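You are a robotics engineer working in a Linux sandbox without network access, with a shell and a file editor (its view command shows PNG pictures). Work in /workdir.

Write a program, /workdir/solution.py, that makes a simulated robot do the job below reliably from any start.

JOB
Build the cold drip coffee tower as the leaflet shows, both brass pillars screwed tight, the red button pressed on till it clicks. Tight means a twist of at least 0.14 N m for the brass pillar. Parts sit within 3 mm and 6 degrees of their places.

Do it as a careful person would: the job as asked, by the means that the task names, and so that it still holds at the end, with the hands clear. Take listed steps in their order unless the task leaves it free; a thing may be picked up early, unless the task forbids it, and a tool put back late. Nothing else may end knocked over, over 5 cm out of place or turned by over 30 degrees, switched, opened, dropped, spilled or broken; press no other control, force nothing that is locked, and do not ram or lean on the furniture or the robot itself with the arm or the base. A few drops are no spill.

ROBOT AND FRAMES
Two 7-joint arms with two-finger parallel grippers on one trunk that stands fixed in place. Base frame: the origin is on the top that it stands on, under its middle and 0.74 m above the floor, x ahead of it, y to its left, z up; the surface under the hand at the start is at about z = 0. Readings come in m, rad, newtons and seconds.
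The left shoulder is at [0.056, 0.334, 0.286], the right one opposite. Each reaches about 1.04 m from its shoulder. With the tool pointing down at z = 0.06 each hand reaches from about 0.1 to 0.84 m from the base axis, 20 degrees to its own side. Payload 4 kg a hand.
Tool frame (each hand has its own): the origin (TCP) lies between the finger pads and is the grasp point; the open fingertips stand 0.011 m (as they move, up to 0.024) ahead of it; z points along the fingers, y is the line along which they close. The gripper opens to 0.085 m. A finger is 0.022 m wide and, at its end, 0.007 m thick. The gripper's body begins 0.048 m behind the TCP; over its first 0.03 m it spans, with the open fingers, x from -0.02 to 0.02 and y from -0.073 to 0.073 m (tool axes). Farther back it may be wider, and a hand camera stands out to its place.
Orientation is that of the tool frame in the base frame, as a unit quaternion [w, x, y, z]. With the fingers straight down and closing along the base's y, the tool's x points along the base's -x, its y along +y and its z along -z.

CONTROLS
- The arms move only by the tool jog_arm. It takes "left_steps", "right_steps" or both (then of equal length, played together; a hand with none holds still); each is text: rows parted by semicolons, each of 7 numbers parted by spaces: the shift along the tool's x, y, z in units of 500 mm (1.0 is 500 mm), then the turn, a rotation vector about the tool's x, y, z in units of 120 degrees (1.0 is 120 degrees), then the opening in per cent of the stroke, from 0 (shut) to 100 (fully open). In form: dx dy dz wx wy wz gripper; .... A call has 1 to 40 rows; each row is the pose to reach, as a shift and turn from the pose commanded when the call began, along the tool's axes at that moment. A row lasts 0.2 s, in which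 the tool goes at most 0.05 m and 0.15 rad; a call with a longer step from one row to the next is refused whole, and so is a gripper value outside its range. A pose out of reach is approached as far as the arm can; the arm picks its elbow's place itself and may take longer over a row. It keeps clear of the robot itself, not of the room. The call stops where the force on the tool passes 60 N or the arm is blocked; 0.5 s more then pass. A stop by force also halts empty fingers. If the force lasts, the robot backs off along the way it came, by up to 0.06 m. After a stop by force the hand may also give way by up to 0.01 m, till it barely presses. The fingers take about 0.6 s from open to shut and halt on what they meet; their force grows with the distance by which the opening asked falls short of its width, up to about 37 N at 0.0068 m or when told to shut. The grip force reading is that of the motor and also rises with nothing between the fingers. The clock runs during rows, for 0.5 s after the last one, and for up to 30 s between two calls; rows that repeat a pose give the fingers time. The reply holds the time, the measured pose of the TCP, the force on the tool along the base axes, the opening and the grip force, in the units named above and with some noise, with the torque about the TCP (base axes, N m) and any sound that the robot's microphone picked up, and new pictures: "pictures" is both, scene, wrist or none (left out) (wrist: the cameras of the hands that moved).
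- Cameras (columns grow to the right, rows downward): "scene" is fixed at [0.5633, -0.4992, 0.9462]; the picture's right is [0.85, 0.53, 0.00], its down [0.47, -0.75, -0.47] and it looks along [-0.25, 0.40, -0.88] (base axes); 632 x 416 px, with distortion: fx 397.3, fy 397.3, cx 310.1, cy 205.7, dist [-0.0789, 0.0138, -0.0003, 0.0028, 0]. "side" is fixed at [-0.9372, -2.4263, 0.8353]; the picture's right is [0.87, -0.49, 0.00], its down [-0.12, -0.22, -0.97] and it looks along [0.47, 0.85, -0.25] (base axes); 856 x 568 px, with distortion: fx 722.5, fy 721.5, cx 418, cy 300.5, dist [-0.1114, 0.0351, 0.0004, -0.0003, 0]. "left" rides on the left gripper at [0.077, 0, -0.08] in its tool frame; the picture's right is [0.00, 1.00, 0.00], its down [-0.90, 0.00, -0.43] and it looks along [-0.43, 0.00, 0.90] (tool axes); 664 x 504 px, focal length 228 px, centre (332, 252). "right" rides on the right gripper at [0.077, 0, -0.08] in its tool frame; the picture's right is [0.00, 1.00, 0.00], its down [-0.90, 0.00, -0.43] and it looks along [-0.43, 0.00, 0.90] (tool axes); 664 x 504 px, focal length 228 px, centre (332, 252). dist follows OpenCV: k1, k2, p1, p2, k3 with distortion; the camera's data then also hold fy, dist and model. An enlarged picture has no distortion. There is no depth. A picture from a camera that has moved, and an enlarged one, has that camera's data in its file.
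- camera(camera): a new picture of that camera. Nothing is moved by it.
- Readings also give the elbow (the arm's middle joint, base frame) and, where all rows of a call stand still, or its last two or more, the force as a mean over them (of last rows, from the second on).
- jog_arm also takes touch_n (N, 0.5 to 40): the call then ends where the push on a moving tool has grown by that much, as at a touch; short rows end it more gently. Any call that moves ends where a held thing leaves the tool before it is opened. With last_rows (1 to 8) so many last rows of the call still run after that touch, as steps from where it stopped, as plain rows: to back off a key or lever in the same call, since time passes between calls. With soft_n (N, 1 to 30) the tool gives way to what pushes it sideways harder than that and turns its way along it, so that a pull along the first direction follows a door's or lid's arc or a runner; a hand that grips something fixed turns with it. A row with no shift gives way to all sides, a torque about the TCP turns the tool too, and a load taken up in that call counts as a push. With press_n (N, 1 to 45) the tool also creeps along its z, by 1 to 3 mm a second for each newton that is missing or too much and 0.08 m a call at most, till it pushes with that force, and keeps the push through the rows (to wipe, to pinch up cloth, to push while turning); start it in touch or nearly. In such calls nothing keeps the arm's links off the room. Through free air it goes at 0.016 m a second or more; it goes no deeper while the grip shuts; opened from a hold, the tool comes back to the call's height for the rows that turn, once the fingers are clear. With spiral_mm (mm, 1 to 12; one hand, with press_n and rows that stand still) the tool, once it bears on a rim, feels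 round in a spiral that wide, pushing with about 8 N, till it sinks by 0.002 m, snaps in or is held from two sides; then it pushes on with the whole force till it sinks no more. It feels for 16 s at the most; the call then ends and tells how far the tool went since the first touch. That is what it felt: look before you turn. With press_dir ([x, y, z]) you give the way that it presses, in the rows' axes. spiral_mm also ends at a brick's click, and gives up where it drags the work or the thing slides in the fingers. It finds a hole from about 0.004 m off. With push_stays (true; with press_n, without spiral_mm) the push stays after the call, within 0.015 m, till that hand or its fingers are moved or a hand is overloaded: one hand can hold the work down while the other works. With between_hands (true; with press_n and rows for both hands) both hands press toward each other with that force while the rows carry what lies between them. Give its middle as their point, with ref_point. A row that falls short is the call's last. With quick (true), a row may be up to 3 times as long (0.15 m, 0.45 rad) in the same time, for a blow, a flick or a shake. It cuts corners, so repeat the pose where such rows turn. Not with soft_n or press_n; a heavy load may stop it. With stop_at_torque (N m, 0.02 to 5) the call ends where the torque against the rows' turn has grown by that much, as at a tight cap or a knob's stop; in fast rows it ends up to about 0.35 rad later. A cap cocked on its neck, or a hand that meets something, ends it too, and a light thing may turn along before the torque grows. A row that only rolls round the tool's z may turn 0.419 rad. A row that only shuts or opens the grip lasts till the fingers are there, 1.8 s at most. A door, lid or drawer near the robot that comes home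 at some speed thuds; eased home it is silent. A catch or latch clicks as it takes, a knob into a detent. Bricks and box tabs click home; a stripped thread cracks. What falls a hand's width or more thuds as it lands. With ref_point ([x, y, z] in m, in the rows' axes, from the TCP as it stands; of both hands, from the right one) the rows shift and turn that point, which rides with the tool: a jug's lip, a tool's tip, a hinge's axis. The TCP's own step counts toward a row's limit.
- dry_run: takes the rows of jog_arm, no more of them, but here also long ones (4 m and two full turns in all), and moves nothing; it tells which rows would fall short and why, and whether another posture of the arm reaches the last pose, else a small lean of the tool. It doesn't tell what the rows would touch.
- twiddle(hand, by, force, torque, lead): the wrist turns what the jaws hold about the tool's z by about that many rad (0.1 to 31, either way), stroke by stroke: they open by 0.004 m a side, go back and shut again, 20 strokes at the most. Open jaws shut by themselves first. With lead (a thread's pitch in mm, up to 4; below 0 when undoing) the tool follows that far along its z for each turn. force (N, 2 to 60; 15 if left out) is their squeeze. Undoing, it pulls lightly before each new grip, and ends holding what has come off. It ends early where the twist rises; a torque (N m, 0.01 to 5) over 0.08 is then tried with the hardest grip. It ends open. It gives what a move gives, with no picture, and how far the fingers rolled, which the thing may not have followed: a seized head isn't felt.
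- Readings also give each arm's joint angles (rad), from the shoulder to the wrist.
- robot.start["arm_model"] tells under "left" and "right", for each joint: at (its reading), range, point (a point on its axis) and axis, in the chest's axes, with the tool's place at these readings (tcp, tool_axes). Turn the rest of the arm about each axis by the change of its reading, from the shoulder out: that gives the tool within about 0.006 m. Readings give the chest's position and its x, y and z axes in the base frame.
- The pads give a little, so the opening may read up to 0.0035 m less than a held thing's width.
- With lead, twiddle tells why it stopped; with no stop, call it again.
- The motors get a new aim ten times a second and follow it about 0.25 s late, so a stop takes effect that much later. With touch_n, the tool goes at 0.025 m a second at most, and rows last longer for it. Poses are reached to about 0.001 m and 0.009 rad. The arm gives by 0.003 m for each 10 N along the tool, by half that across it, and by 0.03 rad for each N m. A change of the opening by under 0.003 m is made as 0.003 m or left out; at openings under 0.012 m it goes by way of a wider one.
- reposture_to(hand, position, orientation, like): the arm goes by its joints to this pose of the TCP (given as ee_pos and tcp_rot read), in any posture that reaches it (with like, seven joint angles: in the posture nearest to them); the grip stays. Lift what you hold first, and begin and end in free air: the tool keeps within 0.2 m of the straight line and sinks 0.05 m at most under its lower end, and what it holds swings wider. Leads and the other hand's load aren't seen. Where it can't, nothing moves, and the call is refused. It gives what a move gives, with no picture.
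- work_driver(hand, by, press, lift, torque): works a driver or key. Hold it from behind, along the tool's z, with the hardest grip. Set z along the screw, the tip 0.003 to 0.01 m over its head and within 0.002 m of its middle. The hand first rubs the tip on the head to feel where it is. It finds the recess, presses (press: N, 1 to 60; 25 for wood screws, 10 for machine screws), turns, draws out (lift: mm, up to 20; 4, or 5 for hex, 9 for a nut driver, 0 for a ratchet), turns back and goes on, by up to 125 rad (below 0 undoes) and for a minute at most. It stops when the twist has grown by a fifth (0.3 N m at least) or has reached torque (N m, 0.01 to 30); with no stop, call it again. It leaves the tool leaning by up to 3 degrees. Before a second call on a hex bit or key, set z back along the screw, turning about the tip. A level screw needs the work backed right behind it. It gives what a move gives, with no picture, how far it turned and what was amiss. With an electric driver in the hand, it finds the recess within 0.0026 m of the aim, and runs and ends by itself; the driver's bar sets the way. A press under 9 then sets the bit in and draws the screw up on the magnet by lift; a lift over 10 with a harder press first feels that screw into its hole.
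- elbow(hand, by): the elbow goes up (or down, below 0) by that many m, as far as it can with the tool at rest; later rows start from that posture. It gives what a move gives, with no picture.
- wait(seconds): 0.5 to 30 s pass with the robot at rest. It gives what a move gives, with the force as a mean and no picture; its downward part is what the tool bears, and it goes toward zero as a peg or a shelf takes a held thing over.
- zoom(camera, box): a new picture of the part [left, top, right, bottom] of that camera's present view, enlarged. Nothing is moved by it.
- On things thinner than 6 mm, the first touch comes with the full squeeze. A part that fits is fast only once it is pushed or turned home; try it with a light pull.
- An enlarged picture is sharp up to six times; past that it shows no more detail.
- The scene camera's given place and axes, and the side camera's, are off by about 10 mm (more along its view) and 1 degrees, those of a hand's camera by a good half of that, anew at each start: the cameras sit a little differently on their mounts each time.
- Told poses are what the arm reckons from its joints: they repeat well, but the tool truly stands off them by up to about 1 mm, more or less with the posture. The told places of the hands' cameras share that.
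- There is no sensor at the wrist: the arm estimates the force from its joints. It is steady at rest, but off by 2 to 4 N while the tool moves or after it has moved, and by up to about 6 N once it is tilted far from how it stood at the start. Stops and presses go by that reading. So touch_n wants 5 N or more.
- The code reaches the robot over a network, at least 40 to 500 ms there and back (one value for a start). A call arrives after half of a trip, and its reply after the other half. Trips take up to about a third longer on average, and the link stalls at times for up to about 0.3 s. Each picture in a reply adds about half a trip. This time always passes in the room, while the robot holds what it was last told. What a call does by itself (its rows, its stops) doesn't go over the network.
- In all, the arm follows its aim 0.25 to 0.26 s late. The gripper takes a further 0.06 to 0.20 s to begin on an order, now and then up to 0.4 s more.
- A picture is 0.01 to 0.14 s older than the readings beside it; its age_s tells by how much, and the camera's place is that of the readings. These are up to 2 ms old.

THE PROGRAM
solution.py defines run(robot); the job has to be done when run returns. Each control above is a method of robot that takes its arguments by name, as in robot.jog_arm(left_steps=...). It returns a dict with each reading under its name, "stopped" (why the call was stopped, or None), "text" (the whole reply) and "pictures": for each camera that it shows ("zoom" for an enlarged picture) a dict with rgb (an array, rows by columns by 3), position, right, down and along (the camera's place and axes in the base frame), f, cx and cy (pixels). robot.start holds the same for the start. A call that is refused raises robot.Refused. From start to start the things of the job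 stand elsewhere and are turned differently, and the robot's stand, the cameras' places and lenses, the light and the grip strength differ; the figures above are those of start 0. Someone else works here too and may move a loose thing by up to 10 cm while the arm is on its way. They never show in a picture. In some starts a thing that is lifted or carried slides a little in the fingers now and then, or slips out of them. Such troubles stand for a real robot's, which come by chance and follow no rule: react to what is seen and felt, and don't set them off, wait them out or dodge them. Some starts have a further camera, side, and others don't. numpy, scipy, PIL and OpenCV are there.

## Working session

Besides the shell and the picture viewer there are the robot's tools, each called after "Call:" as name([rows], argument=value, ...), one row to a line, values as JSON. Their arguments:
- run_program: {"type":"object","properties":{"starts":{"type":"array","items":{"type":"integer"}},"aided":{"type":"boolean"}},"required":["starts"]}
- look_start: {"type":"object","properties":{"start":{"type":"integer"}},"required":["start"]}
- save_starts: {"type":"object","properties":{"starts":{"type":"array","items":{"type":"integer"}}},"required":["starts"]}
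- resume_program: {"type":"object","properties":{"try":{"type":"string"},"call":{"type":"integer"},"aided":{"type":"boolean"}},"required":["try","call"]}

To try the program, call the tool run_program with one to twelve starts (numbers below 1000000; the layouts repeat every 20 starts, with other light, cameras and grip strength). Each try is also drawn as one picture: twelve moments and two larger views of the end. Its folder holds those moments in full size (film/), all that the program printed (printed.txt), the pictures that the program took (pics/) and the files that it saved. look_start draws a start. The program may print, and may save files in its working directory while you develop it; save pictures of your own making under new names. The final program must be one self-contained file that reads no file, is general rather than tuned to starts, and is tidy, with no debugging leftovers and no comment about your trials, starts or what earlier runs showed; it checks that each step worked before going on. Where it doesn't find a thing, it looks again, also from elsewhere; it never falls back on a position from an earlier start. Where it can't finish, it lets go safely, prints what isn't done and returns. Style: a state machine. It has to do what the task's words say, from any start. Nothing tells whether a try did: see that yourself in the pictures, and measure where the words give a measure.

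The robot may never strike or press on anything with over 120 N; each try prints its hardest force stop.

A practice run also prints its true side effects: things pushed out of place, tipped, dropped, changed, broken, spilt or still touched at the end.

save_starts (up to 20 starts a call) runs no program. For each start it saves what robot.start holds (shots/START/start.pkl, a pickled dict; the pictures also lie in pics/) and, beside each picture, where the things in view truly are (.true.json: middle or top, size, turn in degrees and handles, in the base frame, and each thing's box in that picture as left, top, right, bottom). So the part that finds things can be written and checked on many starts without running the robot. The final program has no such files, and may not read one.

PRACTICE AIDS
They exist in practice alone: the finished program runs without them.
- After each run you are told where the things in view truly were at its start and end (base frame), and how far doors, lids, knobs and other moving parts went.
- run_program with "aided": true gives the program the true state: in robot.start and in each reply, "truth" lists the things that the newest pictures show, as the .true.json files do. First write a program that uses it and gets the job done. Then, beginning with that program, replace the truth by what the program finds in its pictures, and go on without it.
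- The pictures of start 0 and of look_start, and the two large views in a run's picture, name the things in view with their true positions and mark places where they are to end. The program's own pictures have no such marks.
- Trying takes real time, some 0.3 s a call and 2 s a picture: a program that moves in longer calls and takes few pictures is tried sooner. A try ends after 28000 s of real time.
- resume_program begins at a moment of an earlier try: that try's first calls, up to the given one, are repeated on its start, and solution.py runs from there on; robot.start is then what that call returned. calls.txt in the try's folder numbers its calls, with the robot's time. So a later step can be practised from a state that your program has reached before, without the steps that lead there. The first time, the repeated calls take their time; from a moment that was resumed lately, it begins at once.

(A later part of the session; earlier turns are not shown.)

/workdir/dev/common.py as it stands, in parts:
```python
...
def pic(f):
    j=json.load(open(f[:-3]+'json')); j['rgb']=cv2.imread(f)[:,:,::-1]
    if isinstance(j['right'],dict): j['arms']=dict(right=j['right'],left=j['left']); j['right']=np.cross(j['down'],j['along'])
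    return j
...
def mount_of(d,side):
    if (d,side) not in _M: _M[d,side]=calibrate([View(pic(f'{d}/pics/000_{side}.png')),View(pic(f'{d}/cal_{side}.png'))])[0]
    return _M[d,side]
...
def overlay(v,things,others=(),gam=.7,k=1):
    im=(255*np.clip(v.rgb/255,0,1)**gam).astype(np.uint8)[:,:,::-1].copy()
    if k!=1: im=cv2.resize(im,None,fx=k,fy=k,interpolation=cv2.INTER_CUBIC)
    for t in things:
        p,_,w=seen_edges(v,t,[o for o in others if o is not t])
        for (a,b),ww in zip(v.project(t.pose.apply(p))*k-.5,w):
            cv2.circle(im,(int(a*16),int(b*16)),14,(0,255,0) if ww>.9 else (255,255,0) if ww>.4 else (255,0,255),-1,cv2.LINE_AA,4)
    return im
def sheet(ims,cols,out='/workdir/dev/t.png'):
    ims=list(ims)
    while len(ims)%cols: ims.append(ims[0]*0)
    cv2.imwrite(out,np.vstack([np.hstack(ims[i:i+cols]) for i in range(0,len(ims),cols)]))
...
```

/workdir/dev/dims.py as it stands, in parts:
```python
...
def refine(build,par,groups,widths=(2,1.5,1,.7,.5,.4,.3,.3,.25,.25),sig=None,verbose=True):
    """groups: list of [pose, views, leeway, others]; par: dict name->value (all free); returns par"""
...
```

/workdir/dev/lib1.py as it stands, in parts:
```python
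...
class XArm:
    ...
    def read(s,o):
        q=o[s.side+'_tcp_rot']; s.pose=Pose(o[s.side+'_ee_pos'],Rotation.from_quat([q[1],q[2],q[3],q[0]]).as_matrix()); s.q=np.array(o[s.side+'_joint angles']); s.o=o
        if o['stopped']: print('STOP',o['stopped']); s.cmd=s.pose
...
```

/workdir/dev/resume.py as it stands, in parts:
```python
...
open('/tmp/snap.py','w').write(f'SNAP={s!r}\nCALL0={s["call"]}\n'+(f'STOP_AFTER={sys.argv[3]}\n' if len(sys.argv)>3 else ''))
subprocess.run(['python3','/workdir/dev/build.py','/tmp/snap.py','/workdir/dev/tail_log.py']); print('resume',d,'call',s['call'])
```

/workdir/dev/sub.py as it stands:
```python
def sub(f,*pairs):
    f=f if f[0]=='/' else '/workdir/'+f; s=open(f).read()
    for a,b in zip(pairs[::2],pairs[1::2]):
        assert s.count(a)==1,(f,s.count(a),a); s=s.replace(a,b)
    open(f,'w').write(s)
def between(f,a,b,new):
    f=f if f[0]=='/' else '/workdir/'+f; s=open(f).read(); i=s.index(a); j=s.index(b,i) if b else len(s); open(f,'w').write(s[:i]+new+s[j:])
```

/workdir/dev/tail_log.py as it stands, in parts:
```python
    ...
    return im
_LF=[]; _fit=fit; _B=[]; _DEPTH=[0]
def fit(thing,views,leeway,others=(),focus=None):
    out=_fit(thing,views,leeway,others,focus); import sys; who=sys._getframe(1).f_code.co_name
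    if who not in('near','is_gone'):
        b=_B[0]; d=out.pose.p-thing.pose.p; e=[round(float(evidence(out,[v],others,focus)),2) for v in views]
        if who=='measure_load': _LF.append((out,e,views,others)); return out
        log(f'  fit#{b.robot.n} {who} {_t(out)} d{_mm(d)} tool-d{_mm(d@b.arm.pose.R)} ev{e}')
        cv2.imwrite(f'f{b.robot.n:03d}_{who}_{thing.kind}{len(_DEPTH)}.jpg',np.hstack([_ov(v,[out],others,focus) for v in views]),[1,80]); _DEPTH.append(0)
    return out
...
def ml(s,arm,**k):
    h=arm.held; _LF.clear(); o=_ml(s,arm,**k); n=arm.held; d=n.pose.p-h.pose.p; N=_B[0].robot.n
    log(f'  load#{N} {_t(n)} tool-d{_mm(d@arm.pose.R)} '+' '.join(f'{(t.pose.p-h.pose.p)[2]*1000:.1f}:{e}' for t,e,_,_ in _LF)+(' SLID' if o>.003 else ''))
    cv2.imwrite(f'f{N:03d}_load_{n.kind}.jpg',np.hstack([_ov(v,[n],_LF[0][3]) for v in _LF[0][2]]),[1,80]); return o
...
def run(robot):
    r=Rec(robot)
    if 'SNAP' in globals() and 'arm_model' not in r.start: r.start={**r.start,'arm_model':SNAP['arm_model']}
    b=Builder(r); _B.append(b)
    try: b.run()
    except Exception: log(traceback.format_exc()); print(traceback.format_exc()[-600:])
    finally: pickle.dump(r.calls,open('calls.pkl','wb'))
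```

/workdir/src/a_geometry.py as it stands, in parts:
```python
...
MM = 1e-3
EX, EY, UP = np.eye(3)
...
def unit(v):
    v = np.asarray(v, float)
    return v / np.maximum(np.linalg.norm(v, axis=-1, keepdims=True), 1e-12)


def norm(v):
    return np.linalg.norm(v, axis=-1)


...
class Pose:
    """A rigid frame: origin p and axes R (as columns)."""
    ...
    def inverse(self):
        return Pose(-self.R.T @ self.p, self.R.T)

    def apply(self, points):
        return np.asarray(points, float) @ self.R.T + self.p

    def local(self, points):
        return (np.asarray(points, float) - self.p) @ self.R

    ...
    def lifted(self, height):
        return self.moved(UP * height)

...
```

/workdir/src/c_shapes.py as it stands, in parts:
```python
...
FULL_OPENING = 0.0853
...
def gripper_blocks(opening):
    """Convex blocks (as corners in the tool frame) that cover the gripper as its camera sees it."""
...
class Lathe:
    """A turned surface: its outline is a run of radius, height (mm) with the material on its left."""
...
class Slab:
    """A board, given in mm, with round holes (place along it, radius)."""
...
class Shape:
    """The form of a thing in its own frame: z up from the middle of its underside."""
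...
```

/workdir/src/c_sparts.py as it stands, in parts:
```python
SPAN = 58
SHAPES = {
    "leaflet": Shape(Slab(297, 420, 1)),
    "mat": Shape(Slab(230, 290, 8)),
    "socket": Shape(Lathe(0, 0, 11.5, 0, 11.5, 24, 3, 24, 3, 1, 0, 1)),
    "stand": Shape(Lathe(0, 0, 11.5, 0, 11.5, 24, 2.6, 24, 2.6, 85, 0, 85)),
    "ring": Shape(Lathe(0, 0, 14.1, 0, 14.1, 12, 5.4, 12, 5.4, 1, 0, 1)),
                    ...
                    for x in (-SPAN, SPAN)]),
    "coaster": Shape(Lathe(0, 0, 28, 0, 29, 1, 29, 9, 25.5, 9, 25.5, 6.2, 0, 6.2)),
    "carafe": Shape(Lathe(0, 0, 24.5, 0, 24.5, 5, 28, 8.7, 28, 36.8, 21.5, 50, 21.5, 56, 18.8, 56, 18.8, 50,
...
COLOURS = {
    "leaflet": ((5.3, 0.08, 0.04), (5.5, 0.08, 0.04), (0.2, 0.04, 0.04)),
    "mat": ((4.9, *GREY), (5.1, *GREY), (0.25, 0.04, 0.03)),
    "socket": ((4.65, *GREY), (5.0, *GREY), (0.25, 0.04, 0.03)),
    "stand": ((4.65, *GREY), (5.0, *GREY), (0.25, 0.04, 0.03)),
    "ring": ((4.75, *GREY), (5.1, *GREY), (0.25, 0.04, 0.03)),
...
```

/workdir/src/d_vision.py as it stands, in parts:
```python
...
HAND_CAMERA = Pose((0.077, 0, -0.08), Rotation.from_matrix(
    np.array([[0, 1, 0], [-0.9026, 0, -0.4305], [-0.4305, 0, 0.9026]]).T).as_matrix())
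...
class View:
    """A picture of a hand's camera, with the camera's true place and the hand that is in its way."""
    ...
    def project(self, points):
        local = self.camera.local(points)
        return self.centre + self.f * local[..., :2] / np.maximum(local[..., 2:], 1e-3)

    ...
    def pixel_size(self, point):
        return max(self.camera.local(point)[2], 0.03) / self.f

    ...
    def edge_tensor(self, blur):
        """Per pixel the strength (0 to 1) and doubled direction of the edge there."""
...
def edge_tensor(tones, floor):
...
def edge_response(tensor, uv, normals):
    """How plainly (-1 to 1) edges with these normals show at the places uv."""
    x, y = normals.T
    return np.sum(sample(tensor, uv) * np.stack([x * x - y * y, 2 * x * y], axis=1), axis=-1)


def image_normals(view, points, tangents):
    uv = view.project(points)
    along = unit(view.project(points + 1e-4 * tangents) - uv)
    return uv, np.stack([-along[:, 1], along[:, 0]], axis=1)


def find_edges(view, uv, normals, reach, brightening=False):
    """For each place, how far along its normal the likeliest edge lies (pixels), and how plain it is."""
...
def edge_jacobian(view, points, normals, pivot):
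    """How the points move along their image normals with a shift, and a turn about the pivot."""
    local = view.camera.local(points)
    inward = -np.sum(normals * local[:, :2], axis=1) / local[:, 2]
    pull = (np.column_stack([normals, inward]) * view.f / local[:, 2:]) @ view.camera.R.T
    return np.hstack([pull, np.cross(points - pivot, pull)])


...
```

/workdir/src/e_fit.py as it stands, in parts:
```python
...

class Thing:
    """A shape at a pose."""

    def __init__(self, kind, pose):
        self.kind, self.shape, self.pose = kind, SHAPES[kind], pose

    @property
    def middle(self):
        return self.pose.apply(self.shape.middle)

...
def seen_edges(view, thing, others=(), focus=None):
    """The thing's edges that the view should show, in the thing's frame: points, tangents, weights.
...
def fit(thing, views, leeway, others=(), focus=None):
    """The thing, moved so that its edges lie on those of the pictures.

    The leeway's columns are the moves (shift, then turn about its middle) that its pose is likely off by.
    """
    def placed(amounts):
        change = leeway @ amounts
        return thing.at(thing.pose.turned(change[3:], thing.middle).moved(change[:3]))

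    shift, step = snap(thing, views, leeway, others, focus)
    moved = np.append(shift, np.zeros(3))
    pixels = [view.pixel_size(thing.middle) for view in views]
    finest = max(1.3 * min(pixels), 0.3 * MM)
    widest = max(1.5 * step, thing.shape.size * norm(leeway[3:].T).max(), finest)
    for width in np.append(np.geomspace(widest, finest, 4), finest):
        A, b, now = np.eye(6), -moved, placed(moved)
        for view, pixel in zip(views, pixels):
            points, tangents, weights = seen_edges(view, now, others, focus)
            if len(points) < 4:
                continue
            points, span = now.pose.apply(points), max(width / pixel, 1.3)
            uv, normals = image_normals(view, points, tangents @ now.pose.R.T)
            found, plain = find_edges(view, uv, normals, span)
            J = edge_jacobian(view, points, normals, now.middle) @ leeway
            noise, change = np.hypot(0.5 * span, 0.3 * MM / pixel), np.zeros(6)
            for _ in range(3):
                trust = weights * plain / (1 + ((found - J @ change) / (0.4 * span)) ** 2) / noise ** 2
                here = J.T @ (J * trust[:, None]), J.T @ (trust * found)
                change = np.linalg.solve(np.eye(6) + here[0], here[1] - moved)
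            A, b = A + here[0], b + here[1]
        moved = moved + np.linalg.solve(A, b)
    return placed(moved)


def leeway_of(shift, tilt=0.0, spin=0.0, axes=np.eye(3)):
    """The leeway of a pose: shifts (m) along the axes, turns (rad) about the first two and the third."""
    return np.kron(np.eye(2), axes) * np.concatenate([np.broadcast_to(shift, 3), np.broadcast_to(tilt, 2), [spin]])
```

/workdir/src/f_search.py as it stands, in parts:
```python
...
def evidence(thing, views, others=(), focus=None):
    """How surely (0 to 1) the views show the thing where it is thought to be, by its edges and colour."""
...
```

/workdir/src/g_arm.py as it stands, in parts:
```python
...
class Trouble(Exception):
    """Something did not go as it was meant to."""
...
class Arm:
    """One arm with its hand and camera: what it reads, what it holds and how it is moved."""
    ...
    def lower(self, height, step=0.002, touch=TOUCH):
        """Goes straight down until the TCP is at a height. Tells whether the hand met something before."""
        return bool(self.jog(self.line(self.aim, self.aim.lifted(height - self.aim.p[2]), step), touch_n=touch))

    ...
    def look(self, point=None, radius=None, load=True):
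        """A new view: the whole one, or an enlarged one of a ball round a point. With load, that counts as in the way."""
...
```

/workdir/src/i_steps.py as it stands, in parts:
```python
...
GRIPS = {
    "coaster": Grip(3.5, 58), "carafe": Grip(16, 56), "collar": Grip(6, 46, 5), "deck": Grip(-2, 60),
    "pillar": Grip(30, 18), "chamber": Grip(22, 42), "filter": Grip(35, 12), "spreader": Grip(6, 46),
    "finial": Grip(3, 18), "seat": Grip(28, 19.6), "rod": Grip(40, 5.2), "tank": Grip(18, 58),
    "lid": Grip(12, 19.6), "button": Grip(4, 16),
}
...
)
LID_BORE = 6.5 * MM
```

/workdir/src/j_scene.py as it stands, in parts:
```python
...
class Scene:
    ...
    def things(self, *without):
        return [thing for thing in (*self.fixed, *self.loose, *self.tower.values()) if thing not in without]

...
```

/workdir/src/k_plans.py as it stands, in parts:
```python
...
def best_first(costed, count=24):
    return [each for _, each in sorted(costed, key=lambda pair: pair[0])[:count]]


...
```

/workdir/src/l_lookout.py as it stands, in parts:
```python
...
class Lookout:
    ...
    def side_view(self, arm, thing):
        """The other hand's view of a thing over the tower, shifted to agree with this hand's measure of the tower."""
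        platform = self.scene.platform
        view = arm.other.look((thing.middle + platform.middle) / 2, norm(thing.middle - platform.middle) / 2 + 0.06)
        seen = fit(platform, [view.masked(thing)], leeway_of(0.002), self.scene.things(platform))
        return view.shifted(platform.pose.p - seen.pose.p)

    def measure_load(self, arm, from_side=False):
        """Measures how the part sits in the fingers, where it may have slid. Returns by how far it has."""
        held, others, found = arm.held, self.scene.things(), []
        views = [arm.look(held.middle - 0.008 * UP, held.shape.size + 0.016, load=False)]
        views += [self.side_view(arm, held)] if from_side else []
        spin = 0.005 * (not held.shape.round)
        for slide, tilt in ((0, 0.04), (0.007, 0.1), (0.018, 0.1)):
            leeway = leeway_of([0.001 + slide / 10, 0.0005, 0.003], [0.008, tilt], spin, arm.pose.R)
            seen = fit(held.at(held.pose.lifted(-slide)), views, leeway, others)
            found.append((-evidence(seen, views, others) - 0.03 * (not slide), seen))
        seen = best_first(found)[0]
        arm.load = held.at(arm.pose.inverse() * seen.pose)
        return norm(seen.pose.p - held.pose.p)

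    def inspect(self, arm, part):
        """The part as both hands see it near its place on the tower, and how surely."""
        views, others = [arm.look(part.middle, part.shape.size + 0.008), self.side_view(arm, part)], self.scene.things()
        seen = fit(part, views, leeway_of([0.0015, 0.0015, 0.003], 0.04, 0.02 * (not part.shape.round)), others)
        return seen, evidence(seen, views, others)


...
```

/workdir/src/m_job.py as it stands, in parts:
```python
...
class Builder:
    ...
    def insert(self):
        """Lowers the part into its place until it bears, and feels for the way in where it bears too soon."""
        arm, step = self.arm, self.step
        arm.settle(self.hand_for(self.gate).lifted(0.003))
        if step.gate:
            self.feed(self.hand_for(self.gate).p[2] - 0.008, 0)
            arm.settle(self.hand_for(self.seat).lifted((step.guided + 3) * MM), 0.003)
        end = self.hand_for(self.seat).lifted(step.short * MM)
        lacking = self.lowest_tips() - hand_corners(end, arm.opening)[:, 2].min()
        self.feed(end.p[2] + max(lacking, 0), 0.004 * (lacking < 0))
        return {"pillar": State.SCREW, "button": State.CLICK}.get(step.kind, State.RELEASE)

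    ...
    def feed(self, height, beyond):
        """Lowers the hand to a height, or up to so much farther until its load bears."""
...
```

View /tmp/g.png

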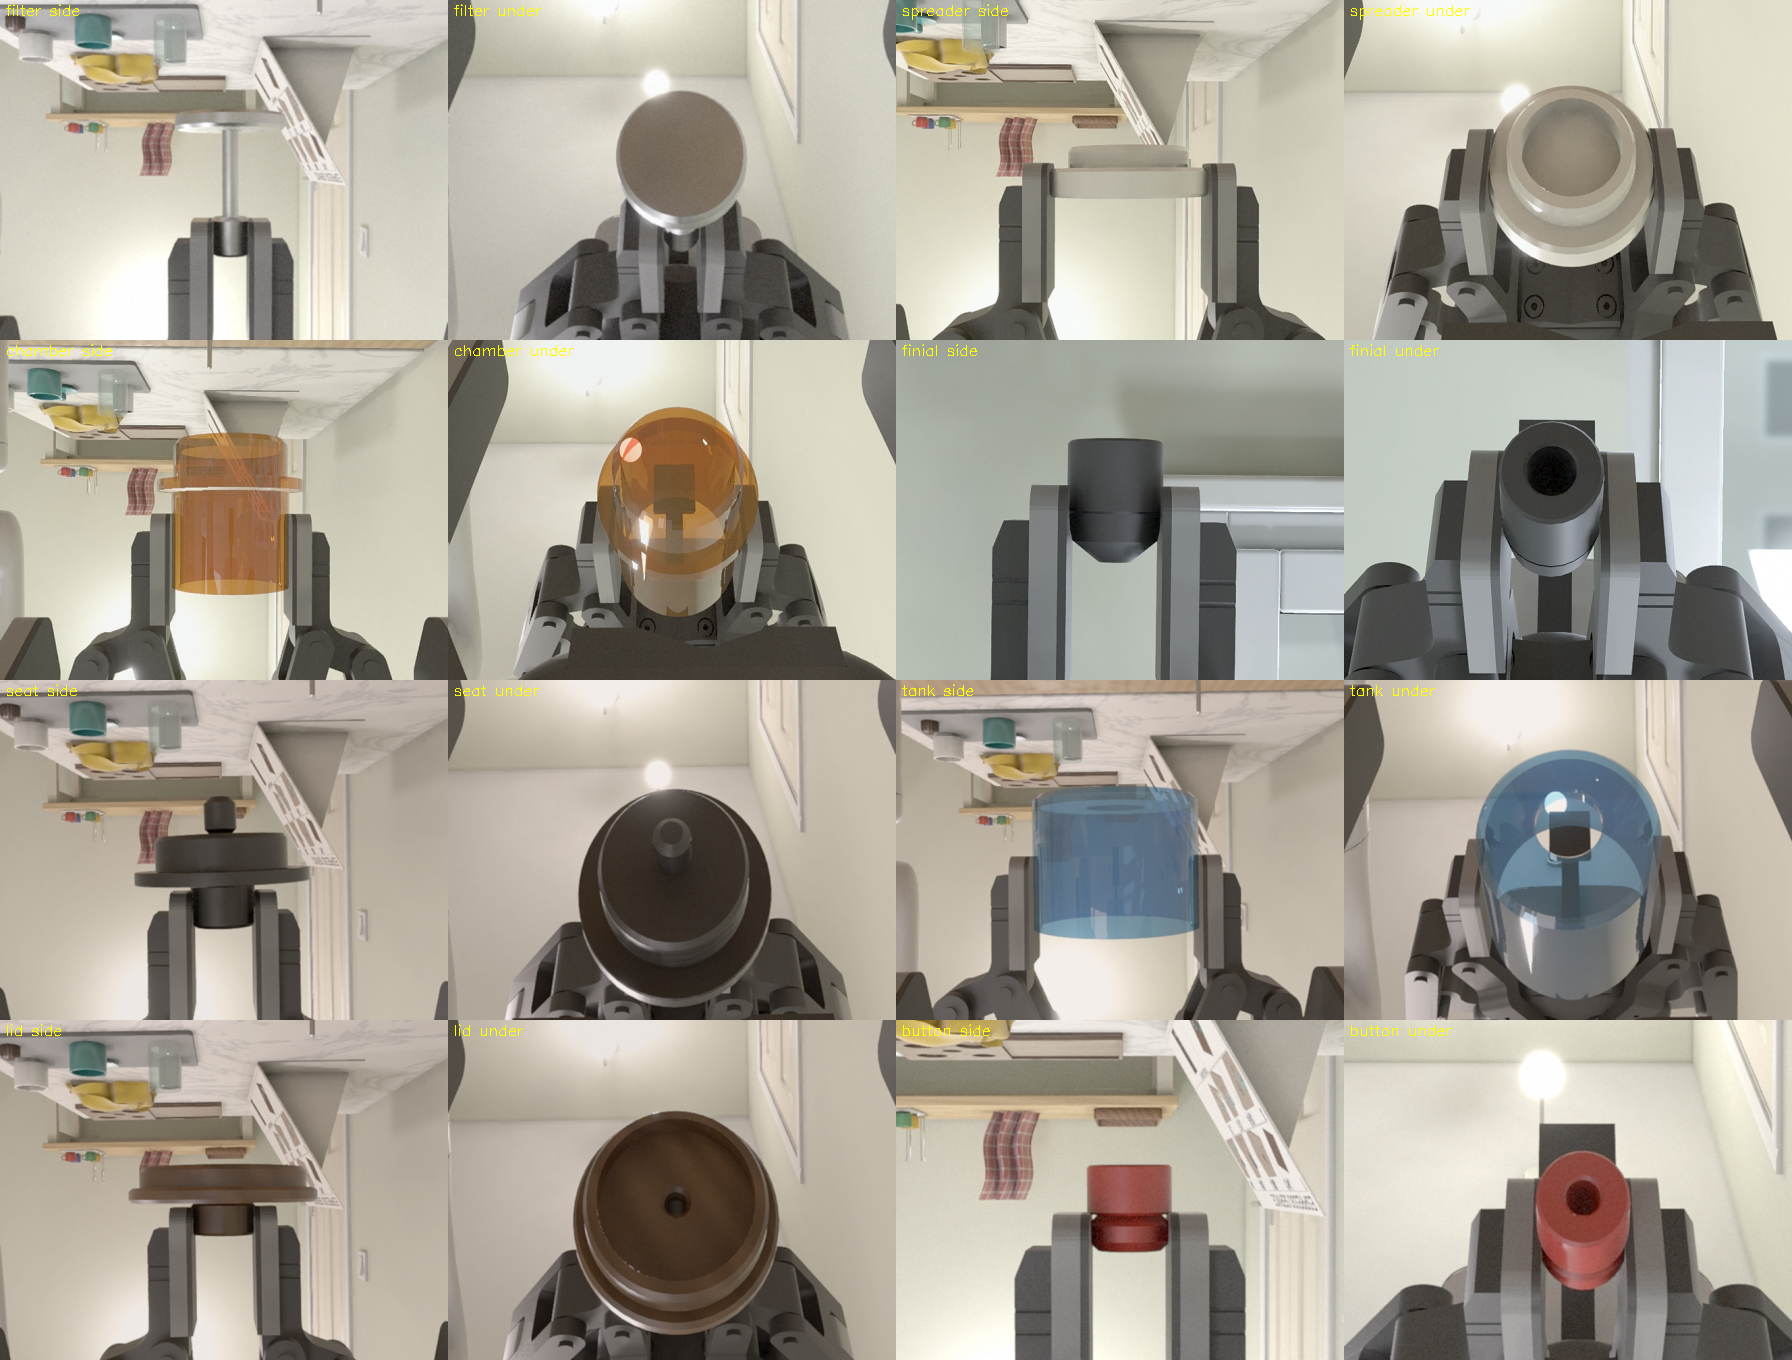

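```bash
cd /workdir && cat > dev/dims2.py <<'E'
exec(open('dev/dims.py').read())
import re
M={
'filter':('008_start0','0,0,a,0,17,b,17,c,s,c,s,d,e,d,6,f,6,g,h,44,0,44',dict(a=16,b=1,c=3.2,s=2.4,d=32,e=5.2,f=33,g=43,h=5.2)),
'spreader':('008_start2','0,5,i,5,i,0,a,0,r,b,r,c,23,c,23,d,e,14,0,14',dict(i=13.5,a=16.5,r=17.8,b=1.5,c=6,d=13,e=22)),
'chamber':('008_start2','0,0,a,0,r,b,r,c,26,c,26,d,21,d,21,52,i,52,i,4,0,4',dict(a=18.6,r=20.5,b=2,c=14,d=18,i=18.5)),
'finial':('007_start3','0,14,i,14,i,k,j,0,a,0,9,b,9,c,d,e,f,23,0,23',dict(i=4.35,k=1,j=5.3,a=8.5,b=.5,c=13.6,d=8,e=19,f=3)),
'seat':('007_start16','0,0,a,0,n,b,n,c,e,c,r,f,r,g,27,g,27,h,u,h,u,v,w,40,4.2,40,3.2,38.5,3.2,20,0,20',dict(a=3,n=5,b=2,c=12,e=19.3,r=20.6,f=13.5,g=22.2,h=26.2,u=10,v=39,w=9)),
'tank':('007_start16','20,0,a,0,29,b,29,46,i,46,i,4,h,4,h,0,20,0',dict(a=27,b=2,i=26.8,h=10.8)),
'lid':('007_start16','12,p,i,p,i,0,a,0,r,b,r,c,29,c,29,d,u,d,u,v,w,20.5,4.4,20.5,3.4,19.5,3.4,p+1,j,p,12,p',dict(p=6.5,i=23,a=24.5,r=25.9,b=1.5,c=7,d=10.5,u=10,v=19.5,w=9,j=4.2)),
'button':('008_start0','0,10,i,10,i,k,j,0,8,0,8,a,b,c,d,e,d,f,g,16,0,16',dict(i=2.7,k=1,j=3.6,a=8.7,b=6.6,c=10.3,d=7.8,e=12,f=14.2,g=6.1)),
'collar':('007_start0','12,0,a,0,r,b,r,c,23,c,23,d,e,14,i,14,i,0,12,0',dict(a=16.5,r=17.8,b=1.5,c=6,d=13,e=22,i=6.9)),
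'pillar':('007_start3','0,18,i,18,i,k,j,0,9,0,9,a,b,c,4,c,4,d,e,87,0,87',dict(i=4.35,k=1,j=5.3,a=66.2,b=8.4,c=66.8,d=86,e=3.1)),
'rod':('008_start0','0,0,a,0,r,b,r,c,d,85,0,85',dict(a=1.6,r=2.55,b=1,c=84,d=1.6)),
'coaster':('007_start3','0,0,a,0,29,b,29,9,i,9,j,c,0,c',dict(a=28,b=1,i=26,j=25.5,c=6.2)),
'carafe':('007_start0','0,0,a,0,b,c,b,d,28,e,28,f,g,h,g,56,i,56,i,50,25.5,37,25.5,9,22.7,4,0,4',dict(a=23.5,b=24.5,c=1,d=5,e=8.7,f=36.8,g=21.5,h=50,i=18.8)),
}
ims=[]
for kind in sys.argv[1:]:
    run,ol,par=M[kind]; d='runs/'+run
    build=lambda **k: Shape(Lathe(*eval(ol,{},k)),clear=SHAPES[kind].clear)
    SHAPES['_']=build(**par); COLOURS['_']=COLOURS[kind]
    P={w:pic(f'{d}/{kind}_{w}.png') for w in('own','side','under')}
    A=lambda a:Pose(a['pos'] if 'pos' in a else a['p'],Rotation.from_quat(np.roll(a['rot'] if 'rot' in a else a['q'],-1)).as_matrix()) if isinstance(a,dict) else None
    if not ims: print(P['own'].get('arms'))
    break
E
python3 dev/dims2.py filter; cat runs/008_start0/filter_own.json
```

```text
{'right': {'p': [0.3298, 0.0007, 0.2752], 'R': [[-0.002825833620918116, -0.9999949985245646, 0.0014204190236119655], [-0.9999869961638683, 0.002831835391440419, 0.004241251169094883], [-0.004245252349443085, -0.0014084154825673573, -0.9999899970491294]], 'w': 0.012}, 'left': {'p': [0.3297, 0.0698, 0.2755], 'R': [[0.0034711454780078366, 0.9999899966989108, 0.0028209309071993705], [0.4237278301839607, 0.0010843578380865526, -0.9057889103404124], [-0.9057829083597587, 0.004339432012564204, -0.4237198275430891]], 'w': 0.0853}}
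{"position": [0.3289, -0.0773, 0.3545], "right": {"p": [0.3298, 0.0007, 0.2752], "R": [[-0.002825833620918116, -0.9999949985245646, 0.0014204190236119655], [-0.9999869961638683, 0.002831835391440419, 0.004241251169094883], [-0.004245252349443085, -0.0014084154825673573, -0.9999899970491294]], "w": 0.012}, "down": [0.001, 0.9015, 0.4328], "along": [0.0021, 0.4328, -0.9015], "f": 532.2, "cx": 332.0, "cy": 175.4, "age_s": 0.127, "left": {"p": [0.3297, 0.0698, 0.2755], "R": [[0.0034711454780078366, 0.9999899966989108, 0.0028209309071993705], [0.4237278301839607, 0.0010843578380865526, -0.9057889103404124], [-0.9057829083597587, 0.004339432012564204, -0.4237198275430891]], "w": 0.0853}}
```

```bash
cd /workdir && python3 - <<'E'
s=open('dev/dims2.py').read()
s=s[:s.index("    A=lambda a")]+'''    arms=P['own']['arms']; hs=min(arms,key=lambda h:norm(np.array(arms[h]['p'])+np.array(arms[h]['R'])@HAND_CAMERA.p-P['own']['position'])); os_=[h for h in arms if h!=hs][0]
    T=lambda w,h:Pose(P[w]['arms'][h]['p'],P[w]['arms'][h]['R']); W=arms[hs]['w']
    V={'own':View(P['own'],mount_of(d,hs),W)}
    for w in('side','under'):
        V[w]=View(P[w],mount_of(d,os_),FULL_OPENING,1.,[T(w,hs).apply(b) for b in gripper_blocks(W)[:2]] if w=='side' and 0 else ())
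    at=lambda w,z:T(w,hs)*Pose((0,0,z),np.diag([1,-1,-1.]))
    best=[]
    for z in np.arange(.02,.12,.004):
        t=fit(Thing('_',at('side',z)),[V['side']],leeway_of([.0015,.0015,.002]))
        p,tg,wt=seen_edges(V['side'],t)
        if len(p)>5:
            uv,nm=image_normals(V['side'],t.pose.apply(p),tg@t.pose.R.T); best.append((edge_response(V['side'].edge_tensor(1),uv[None],nm)[0]@wt/wt.sum(),T('side',hs).local(t.pose.p)[2]))
    z=max(best)[1]
    G=[[fit(Thing('_',at(w,z)),[V[w]],leeway_of(.001,.01)).pose,[V[w]],leeway_of(.001,.01)[:,:5]] for w in V]
    print(kind,round(z*1000,1),end=': '); new=refine(build,par,G,widths=(1,.7,.5,.4,.3,.3,.25),sig={k:.6 for k in par})
    for g in G:
        im=overlay(g[1][0],[Thing('_',g[0])],gam=.55); c=g[1][0].project(Thing('_',g[0]).middle); r=int(min(240,SHAPES['_'].size/g[1][0].pixel_size(g[0].p)*1.15))
        ims.append(cv2.resize(cv2.getRectSubPix(im,(2*r,2*r),tuple(map(float,c))),(320,320),interpolation=cv2.INTER_AREA))
sheet(ims,6,'/tmp/g.png')
'''
open('dev/dims2.py','w').write(s)
E
python3 dev/dims2.py filter spreader chamber finial seat tank lid button collar pillar coaster carafe
```

```text
filter 57.4: a=16.02(0.07)  b=1.01(0.09)  c=3.93(0.07)  s=2.44(0.03)  d=32.20(0.09)  e=5.00(0.33)  f=33.17(0.11)  g=43.08(0.14)  h=4.67(0.11)
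spreader 28.3: i=13.52(0.06)  a=16.50(0.60)  r=17.66(0.06)  b=2.02(0.13)  c=6.10(0.05)  d=12.94(0.09)  e=22.06(0.10)
chamber 50.0: a=18.96(0.06)  r=20.50(0.60)  b=1.94(0.08)  c=14.13(0.05)  d=17.87(0.05)  i=18.50(0.60)
finial 32.1: i=4.33(0.06)  k=0.62(0.16)  j=4.87(0.09)  a=8.50(0.60)  b=0.50(0.09)  c=13.58(0.44)  d=7.99(0.07)  e=18.89(0.09)  f=2.97(0.08)
seat 54.2: a=2.98(0.07)  n=5.09(0.04)  b=1.93(0.12)  c=12.05(0.06)  e=19.53(0.06)  r=20.69(0.04)  f=13.29(0.10)  g=22.63(0.06)  h=26.29(0.06)  u=10.02(0.05)  v=39.05(0.09)  w=8.75(0.10)
tank 41.2: a=27.03(0.06)  b=2.10(0.07)  i=26.96(0.04)  h=10.78(0.03)
lid 36.7: p=6.03(0.12)  i=22.06(0.04)  a=24.78(0.05)  r=25.87(0.04)  b=1.44(0.08)  c=6.96(0.05)  d=10.34(0.06)  u=9.80(0.07)  v=20.26(0.09)  w=9.00(0.60)  j=4.37(0.08)
button 33.7: i=2.90(0.19)  k=1.00(0.60)  j=2.95(0.05)  a=8.73(0.09)  b=7.33(0.07)  c=10.11(0.10)  d=7.98(0.05)  e=11.16(0.08)  f=14.06(0.10)  g=6.08(0.08)
collar 30.2: a=16.50(0.60)  r=17.92(0.05)  b=1.36(0.11)  c=5.93(0.06)  d=12.98(0.12)  e=21.53(0.16)  i=6.92(0.05)
pillar 66.2: i=4.34(0.07)  k=0.15(0.15)  j=4.41(0.07)  a=65.36(0.12)  b=7.88(0.14)  c=66.77(0.11)  d=85.84(0.11)  e=3.10(0.08)
coaster 18.9: a=28.24(0.06)  b=0.81(0.07)  i=26.00(0.05)  j=25.49(0.13)  c=6.24(0.19)
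carafe 32.9: a=23.62(0.09)  b=24.63(0.05)  c=1.18(0.09)  d=4.45(0.11)  e=9.96(0.12)  f=36.42(0.12)  g=21.48(0.04)  h=48.99(0.15)  i=19.10(0.05)
```

View /tmp/g.png

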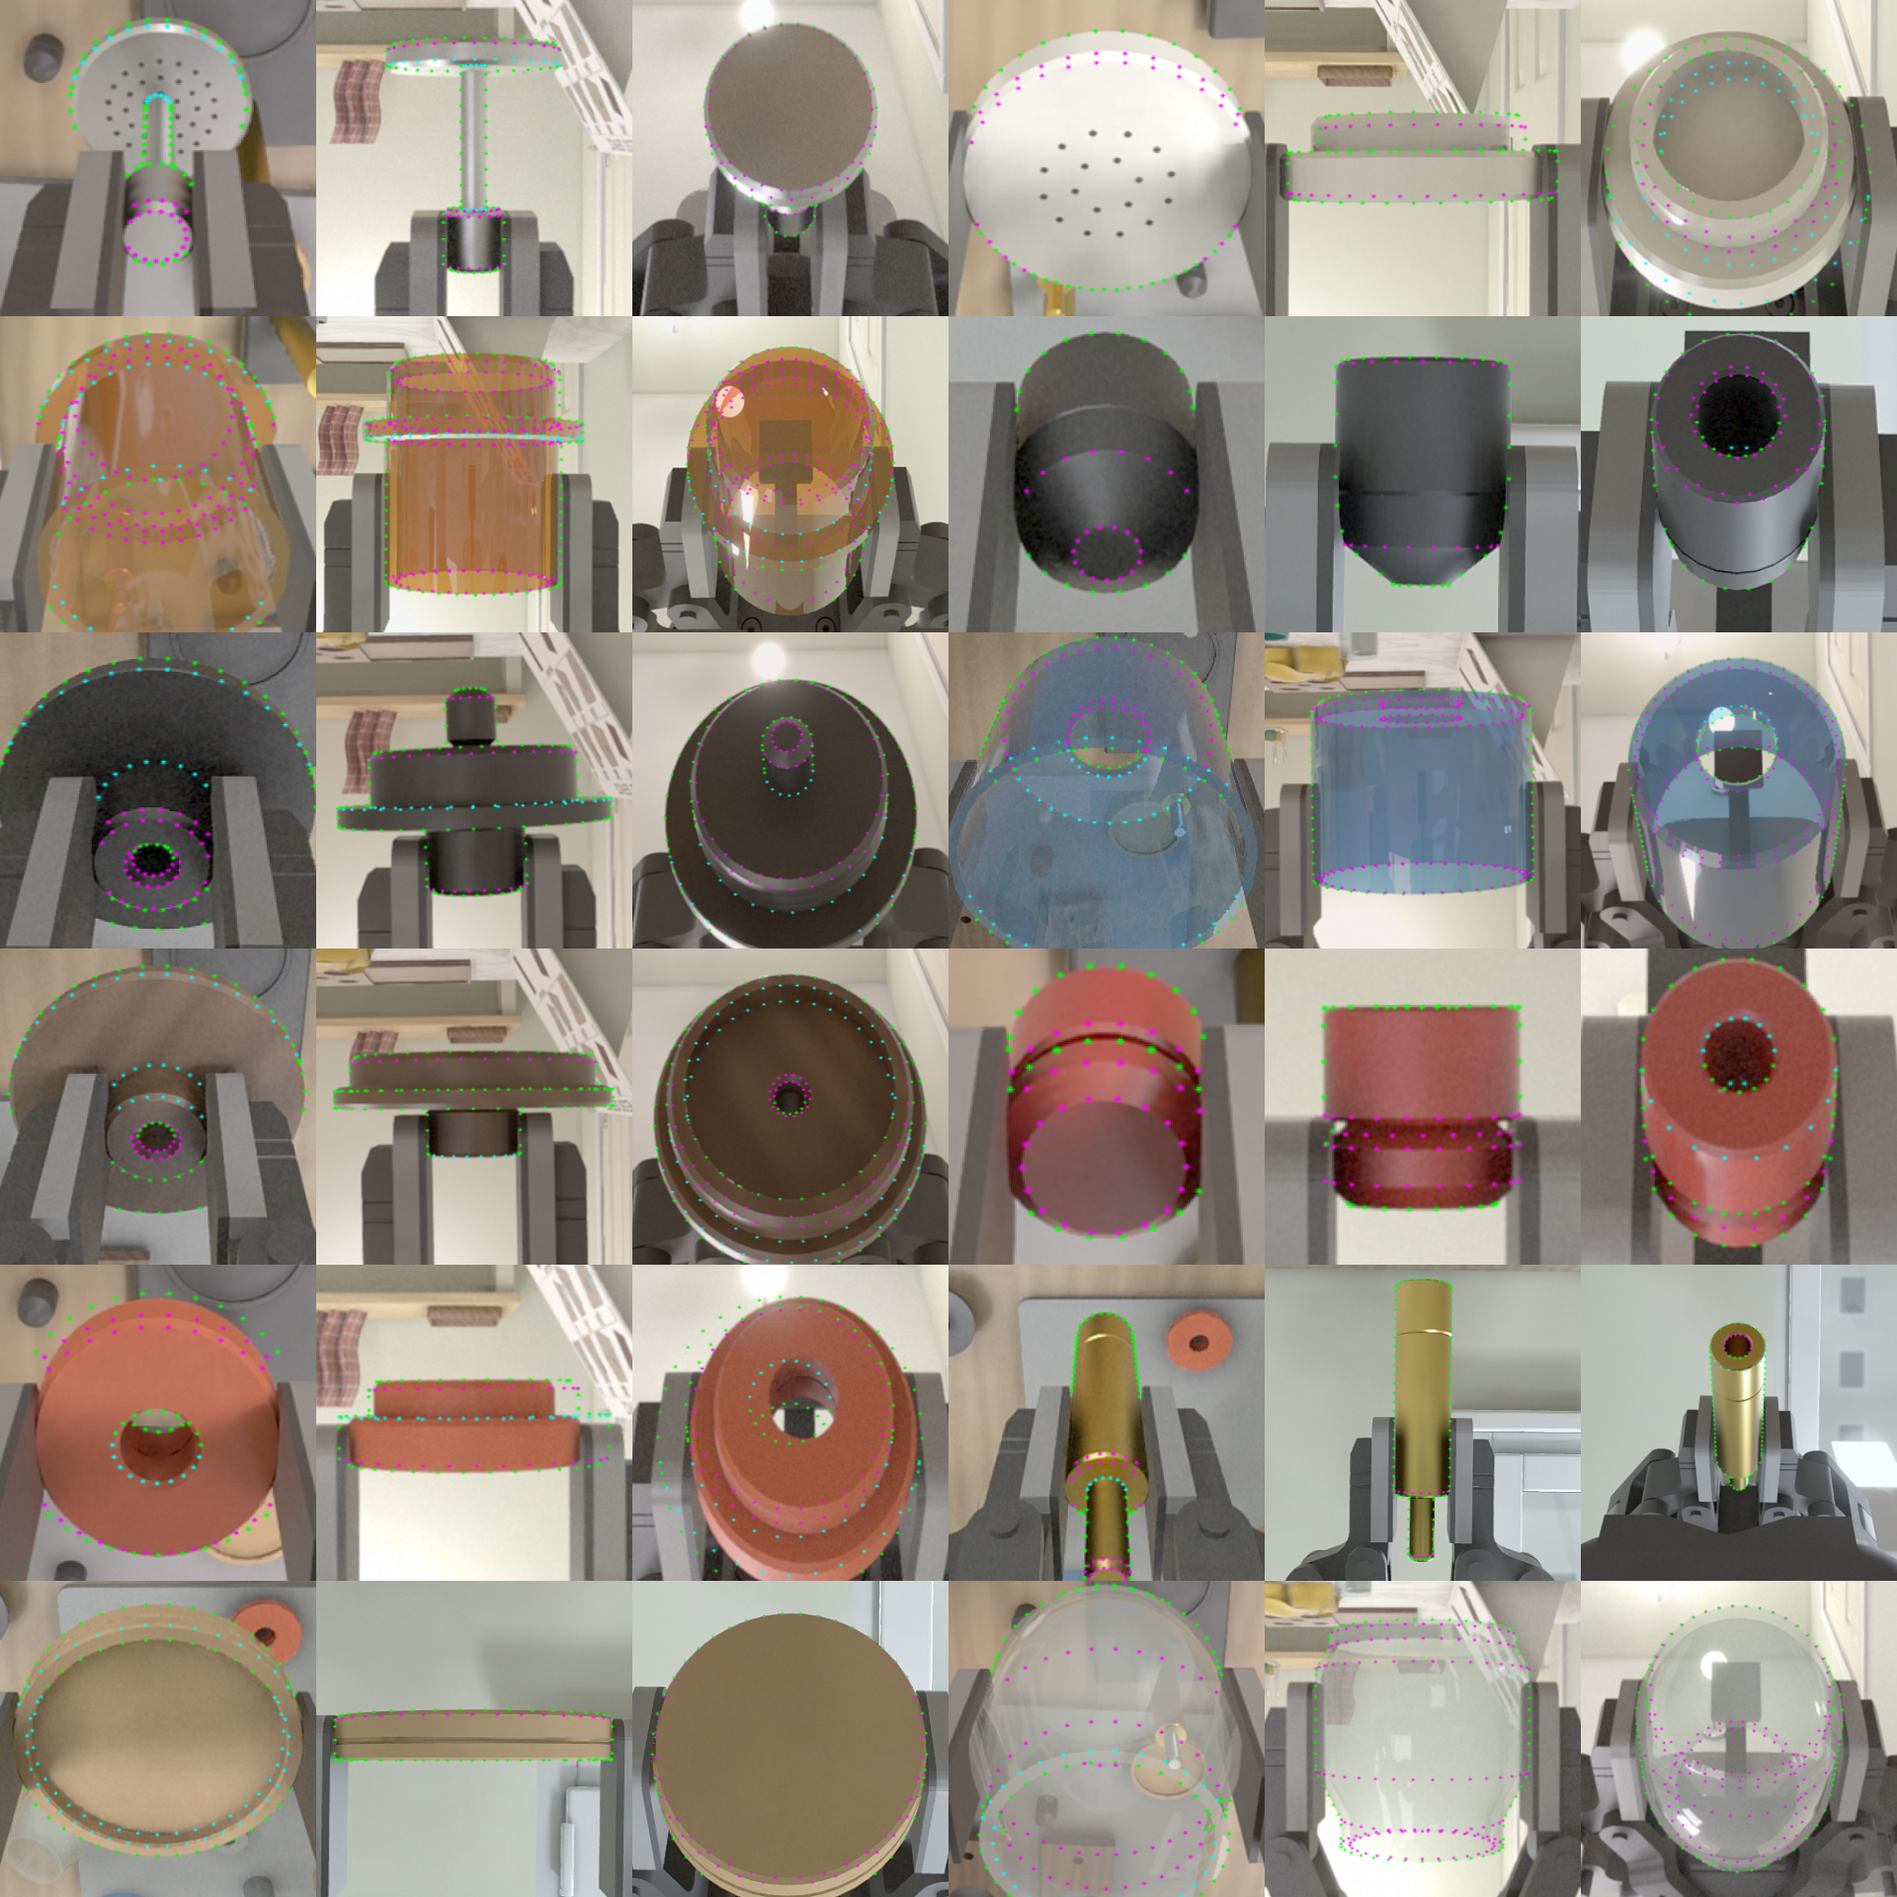

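```bash
cd /workdir && python3 - <<'E'
exec(open('/workdir/dev/sub.py').read())
between('src/c_sparts.py','    "coaster": Shape(','}\n\n# Each','''    "coaster": Shape(Lathe(0, 0, 28.2, 0, 29, 0.8, 29, 9, 26, 9, 25.5, 6.2, 0, 6.2)),
    "carafe": Shape(Lathe(0, 0, 23.6, 0, 24.6, 1, 24.6, 4.5, 28, 10, 28, 36.4, 21.5, 49, 21.5, 56, 19, 56, 19, 50,
                          25.5, 37, 25.5, 9, 22.7, 4, 0, 4), clear=True),
    "collar": Shape(Lathe(12, 0, 16.5, 0, 17.9, 1.4, 17.9, 6, 23, 6, 23, 14, 6.9, 14, 6.9, 0, 12, 0)),
    "deck": Shape(Slab(152, 60, 8, [(0, 21.2), (-SPAN, 4.5), (SPAN, 4.5)])),
    "pillar": Shape(Lathe(0, 18, 4.35, 18, 4.35, 0, 9, 0, 9, 65.8, 8, 66.8, 4, 66.8, 4, 86, 3.1, 87, 0, 87)),
    "chamber": Shape(Lathe(0, 0, 18.8, 0, 20.5, 2, 20.5, 14, 26, 14, 26, 18, 21, 18, 21, 52, 18.5, 52, 18.5, 4,
                           0, 4), clear=True),
    "filter": Shape(Lathe(0, 0, 16, 0, 17, 1, 17, 4, 2.45, 4, 2.45, 32, 5, 32, 6, 33, 6, 43, 4.8, 44, 0, 44)),
    "spreader": Shape(Lathe(0, 5, 13.5, 5, 13.5, 0, 16.3, 0, 17.8, 1.5, 17.8, 6, 23, 6, 23, 13, 22, 14, 0, 14)),
    "finial": Shape(Lathe(0, 14, 4.35, 14, 4.35, 0, 8.5, 0, 9, 0.5, 9, 13.6, 8, 19, 3, 23, 0, 23)),
    "seat": Shape(Lathe(0, 0, 3, 0, 5, 2, 5, 12, 19.5, 12, 20.7, 13.3, 20.7, 22.2, 27, 22.2, 27, 26.2, 10, 26.2,
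                        10, 39, 8.8, 40, 4.2, 40, 3.2, 38.5, 3.2, 20, 0, 20)),
    "rod": Shape(Lathe(0, 0, 2.6, 0, 2.6, 85, 0, 85)),
    "tank": Shape(Lathe(20, 0, 27, 0, 29, 2, 29, 46, 26.9, 46, 26.9, 4, 10.8, 4, 10.8, 0, 20, 0), clear=True),
    "lid": Shape(Lathe(12, 6, 22, 6, 22, 0, 24.8, 0, 25.9, 1.4, 25.9, 7, 29, 7, 29, 10.4, 9.8, 10.4, 9.8, 20.4,
                       4.4, 20.4, 3.4, 19.4, 3.4, 7, 4.4, 6, 12, 6)),
    "button": Shape(Lathe(0, 10, 2.9, 10, 2.9, 0, 8, 0, 8, 8.7, 7, 10, 8, 11.2, 8, 14, 6, 16, 0, 16)),
''')
between('src/e_fit.py',"    for width in np.append(np.geomspace","    return placed(moved)",'''    for width in np.append(np.geomspace(widest, finest, 4), finest):
        A, b, now = np.eye(7), np.append(-moved, 0), placed(moved)
        pull = b.copy()
        for view, pixel in zip(views, pixels):
            points, tangents, weights = seen_edges(view, now, others, focus)
            if len(points) < 4:
                continue
            points, span = now.pose.apply(points), max(width / pixel, 1.3)
            uv, normals = image_normals(view, points, tangents @ now.pose.R.T)
            found, plain = find_edges(view, uv, normals, span)
            J, swelling = edge_jacobian(view, points, normals, now.middle), points - points.mean(axis=0)
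            J = np.column_stack([J @ leeway, np.sum(J[:, :3] * swelling, axis=1) * SIZE_ERROR / norm(swelling).mean()])
            noise = np.hypot(0.5 * span, 0.3 * MM / pixel) * np.sqrt(1 + weights @ plain / 40)
            change = np.zeros(7)
            for _ in range(3):
                trust = weights * plain / (1 + ((found - J @ change) / (0.4 * span)) ** 2) / noise ** 2
                here = J.T @ (J * trust[:, None]), J.T @ (trust * found)
                change = np.linalg.solve(np.eye(7) + here[0], here[1] + pull)
            A, b = A + here[0], b + here[1]
        moved = moved + np.linalg.solve(A, b)[:6]
''')
sub('src/e_fit.py','''    The leeway's columns are the moves (shift, then turn about its middle) that its pose is likely off by.
''','''    The leeway's columns are the moves (shift, then turn about its middle) that its pose is likely off by.
    The thing may also look a little larger or smaller than its shape says.
''','class Thing:','SIZE_ERROR = 0.4 * MM\n\n\nclass Thing:','''def leeway_of(shift, tilt=0.0, spin=0.0, axes=np.eye(3)):
    """The leeway of a pose: shifts (m) along the axes, turns (rad) about the first two and the third."""
    return np.kron(np.eye(2), axes) * np.concatenate([np.broadcast_to(shift, 3), np.broadcast_to(tilt, 2), [spin]])
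''','''def leeway_of(shift, tilt=0.0, spin=0.0, axes=np.eye(3), lever=np.zeros(3)):
    """The leeway of a pose: shifts (m) along the axes, turns (rad) about the first two and the third.

    The lever leads from the point about which the thing turns to its middle.
    """
    leeway = np.kron(np.eye(2), axes) * np.concatenate([np.broadcast_to(shift, 3), np.broadcast_to(tilt, 2), [spin]])
    leeway[:3, 3:] = np.cross(leeway[3:, 3:].T, lever).T
    return leeway
''')
between('src/l_lookout.py','    def measure_load(','    def inspect(','''    def measure_load(self, arm, from_side=False):
        """Sees whether the part has slid in the fingers; with the other hand's view, also just how it sits there."""
        held, others, found = arm.held, self.scene.things(), []
        views = [arm.look(held.middle - 0.008 * UP, held.shape.size + 0.016, load=False)]
        views += [self.side_view(arm, held)] if from_side else []
        closing = unit(arm.pose.R[:, 1] * [1, 1, 0])
        axes = np.column_stack([np.cross(closing, UP), closing, UP])
        lever = held.middle - held.pose.apply(UP * (GRIPS[held.kind].tips + 4) * MM)
        for slide in (0, 0.004, 0.011, 0.019):
            loose = slide or from_side
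            leeway = leeway_of(np.array([0.7 if loose else 0.4, 0.4, 2.2 if loose else 0.6]) * MM,
                               [0.006, 0.06 if slide else 0.02], 0.005 * (not held.shape.round), axes, lever)
            seen = fit(held.at(held.pose.lifted(-slide)), views, leeway, others)
            found.append((0.06 * bool(slide) - evidence(seen, views, others), (seen, loose)))
        seen, changed = best_first(found)[0]
        if changed:
            arm.load = held.at(arm.pose.inverse() * seen.pose)

''')
sub('src/i_steps.py','LID_BORE = 6.5 * MM','LID_BORE = 6 * MM')
sub('src/m_job.py','''        self.feed(end.p[2] + max(lacking, 0), 0.004 * (lacking < 0))
''','''        if lacking < 0:
            self.feed(end.p[2], 0.004)
        elif arm.lower(end.p[2] + lacking):
            raise Trouble("it met the chamber's rim")
''')
sub('dev/tail_log.py',"(' SLID' if o>.003 else '')","(' SLID' if norm(d)>.003 else '')",
"_LF=[]; _fit=fit;","""_FITS=[]; _PIC=[0]; _pic=Arm.picture
def _picture(s,*a,**k):
    p=_pic(s,*a,**k); _PIC[0]+=1; return p
Arm.picture=_picture; _look=Arm.look
def _lookf(s,*a,**k):
    v=_look(s,*a,**k); v.serial=_PIC[0]-1; v.gain=s.gain; return v
Arm.look=_lookf
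def _keep(who,thing,out,views,leeway,others,focus):
    T=lambda t:(t.kind,t.pose.p,t.pose.R)
    _FITS.append(dict(n=_B[0].robot.n,who=who,thing=T(thing),out=T(out),leeway=leeway,others=[T(t) for t in others],focus=focus,views=[(v.serial,v.camera.p,v.camera.R,v.gain,cv2.imencode('.png',np.uint16(np.minimum(v.free,6)*1e4))[1].tobytes()) for v in views]))
_LF=[]; _fit=fit;""",
"        if who=='measure_load': _LF","        if who!='measure_load' or not _LF: _keep(who,thing,out,views,leeway,others,focus)\n        if who=='measure_load': _LF",
"    finally: pickle.dump(r.calls,open('calls.pkl','wb'))","    finally: pickle.dump(r.calls,open('calls.pkl','wb')); pickle.dump(_FITS,open('fits.pkl','wb'))")
E
python3 dev/resume.py 015_start0 7; sed -n 217,224p runs/015_start0/calls.txt
```

```text
2010 lines
resume 015_start0 call 221
217 593.7 s jog_arm
218 595.6 s jog_arm
219 597.0 s jog_arm
220 597.4 s zoom
221 597.9 s zoom
222 605.7 s jog_arm
223 608.5 s jog_arm
224 608.9 s camera
```

```bash
cd /workdir && echo "TRIES_A_STEP=2" >> solution.py
```

```text
(no output)
```

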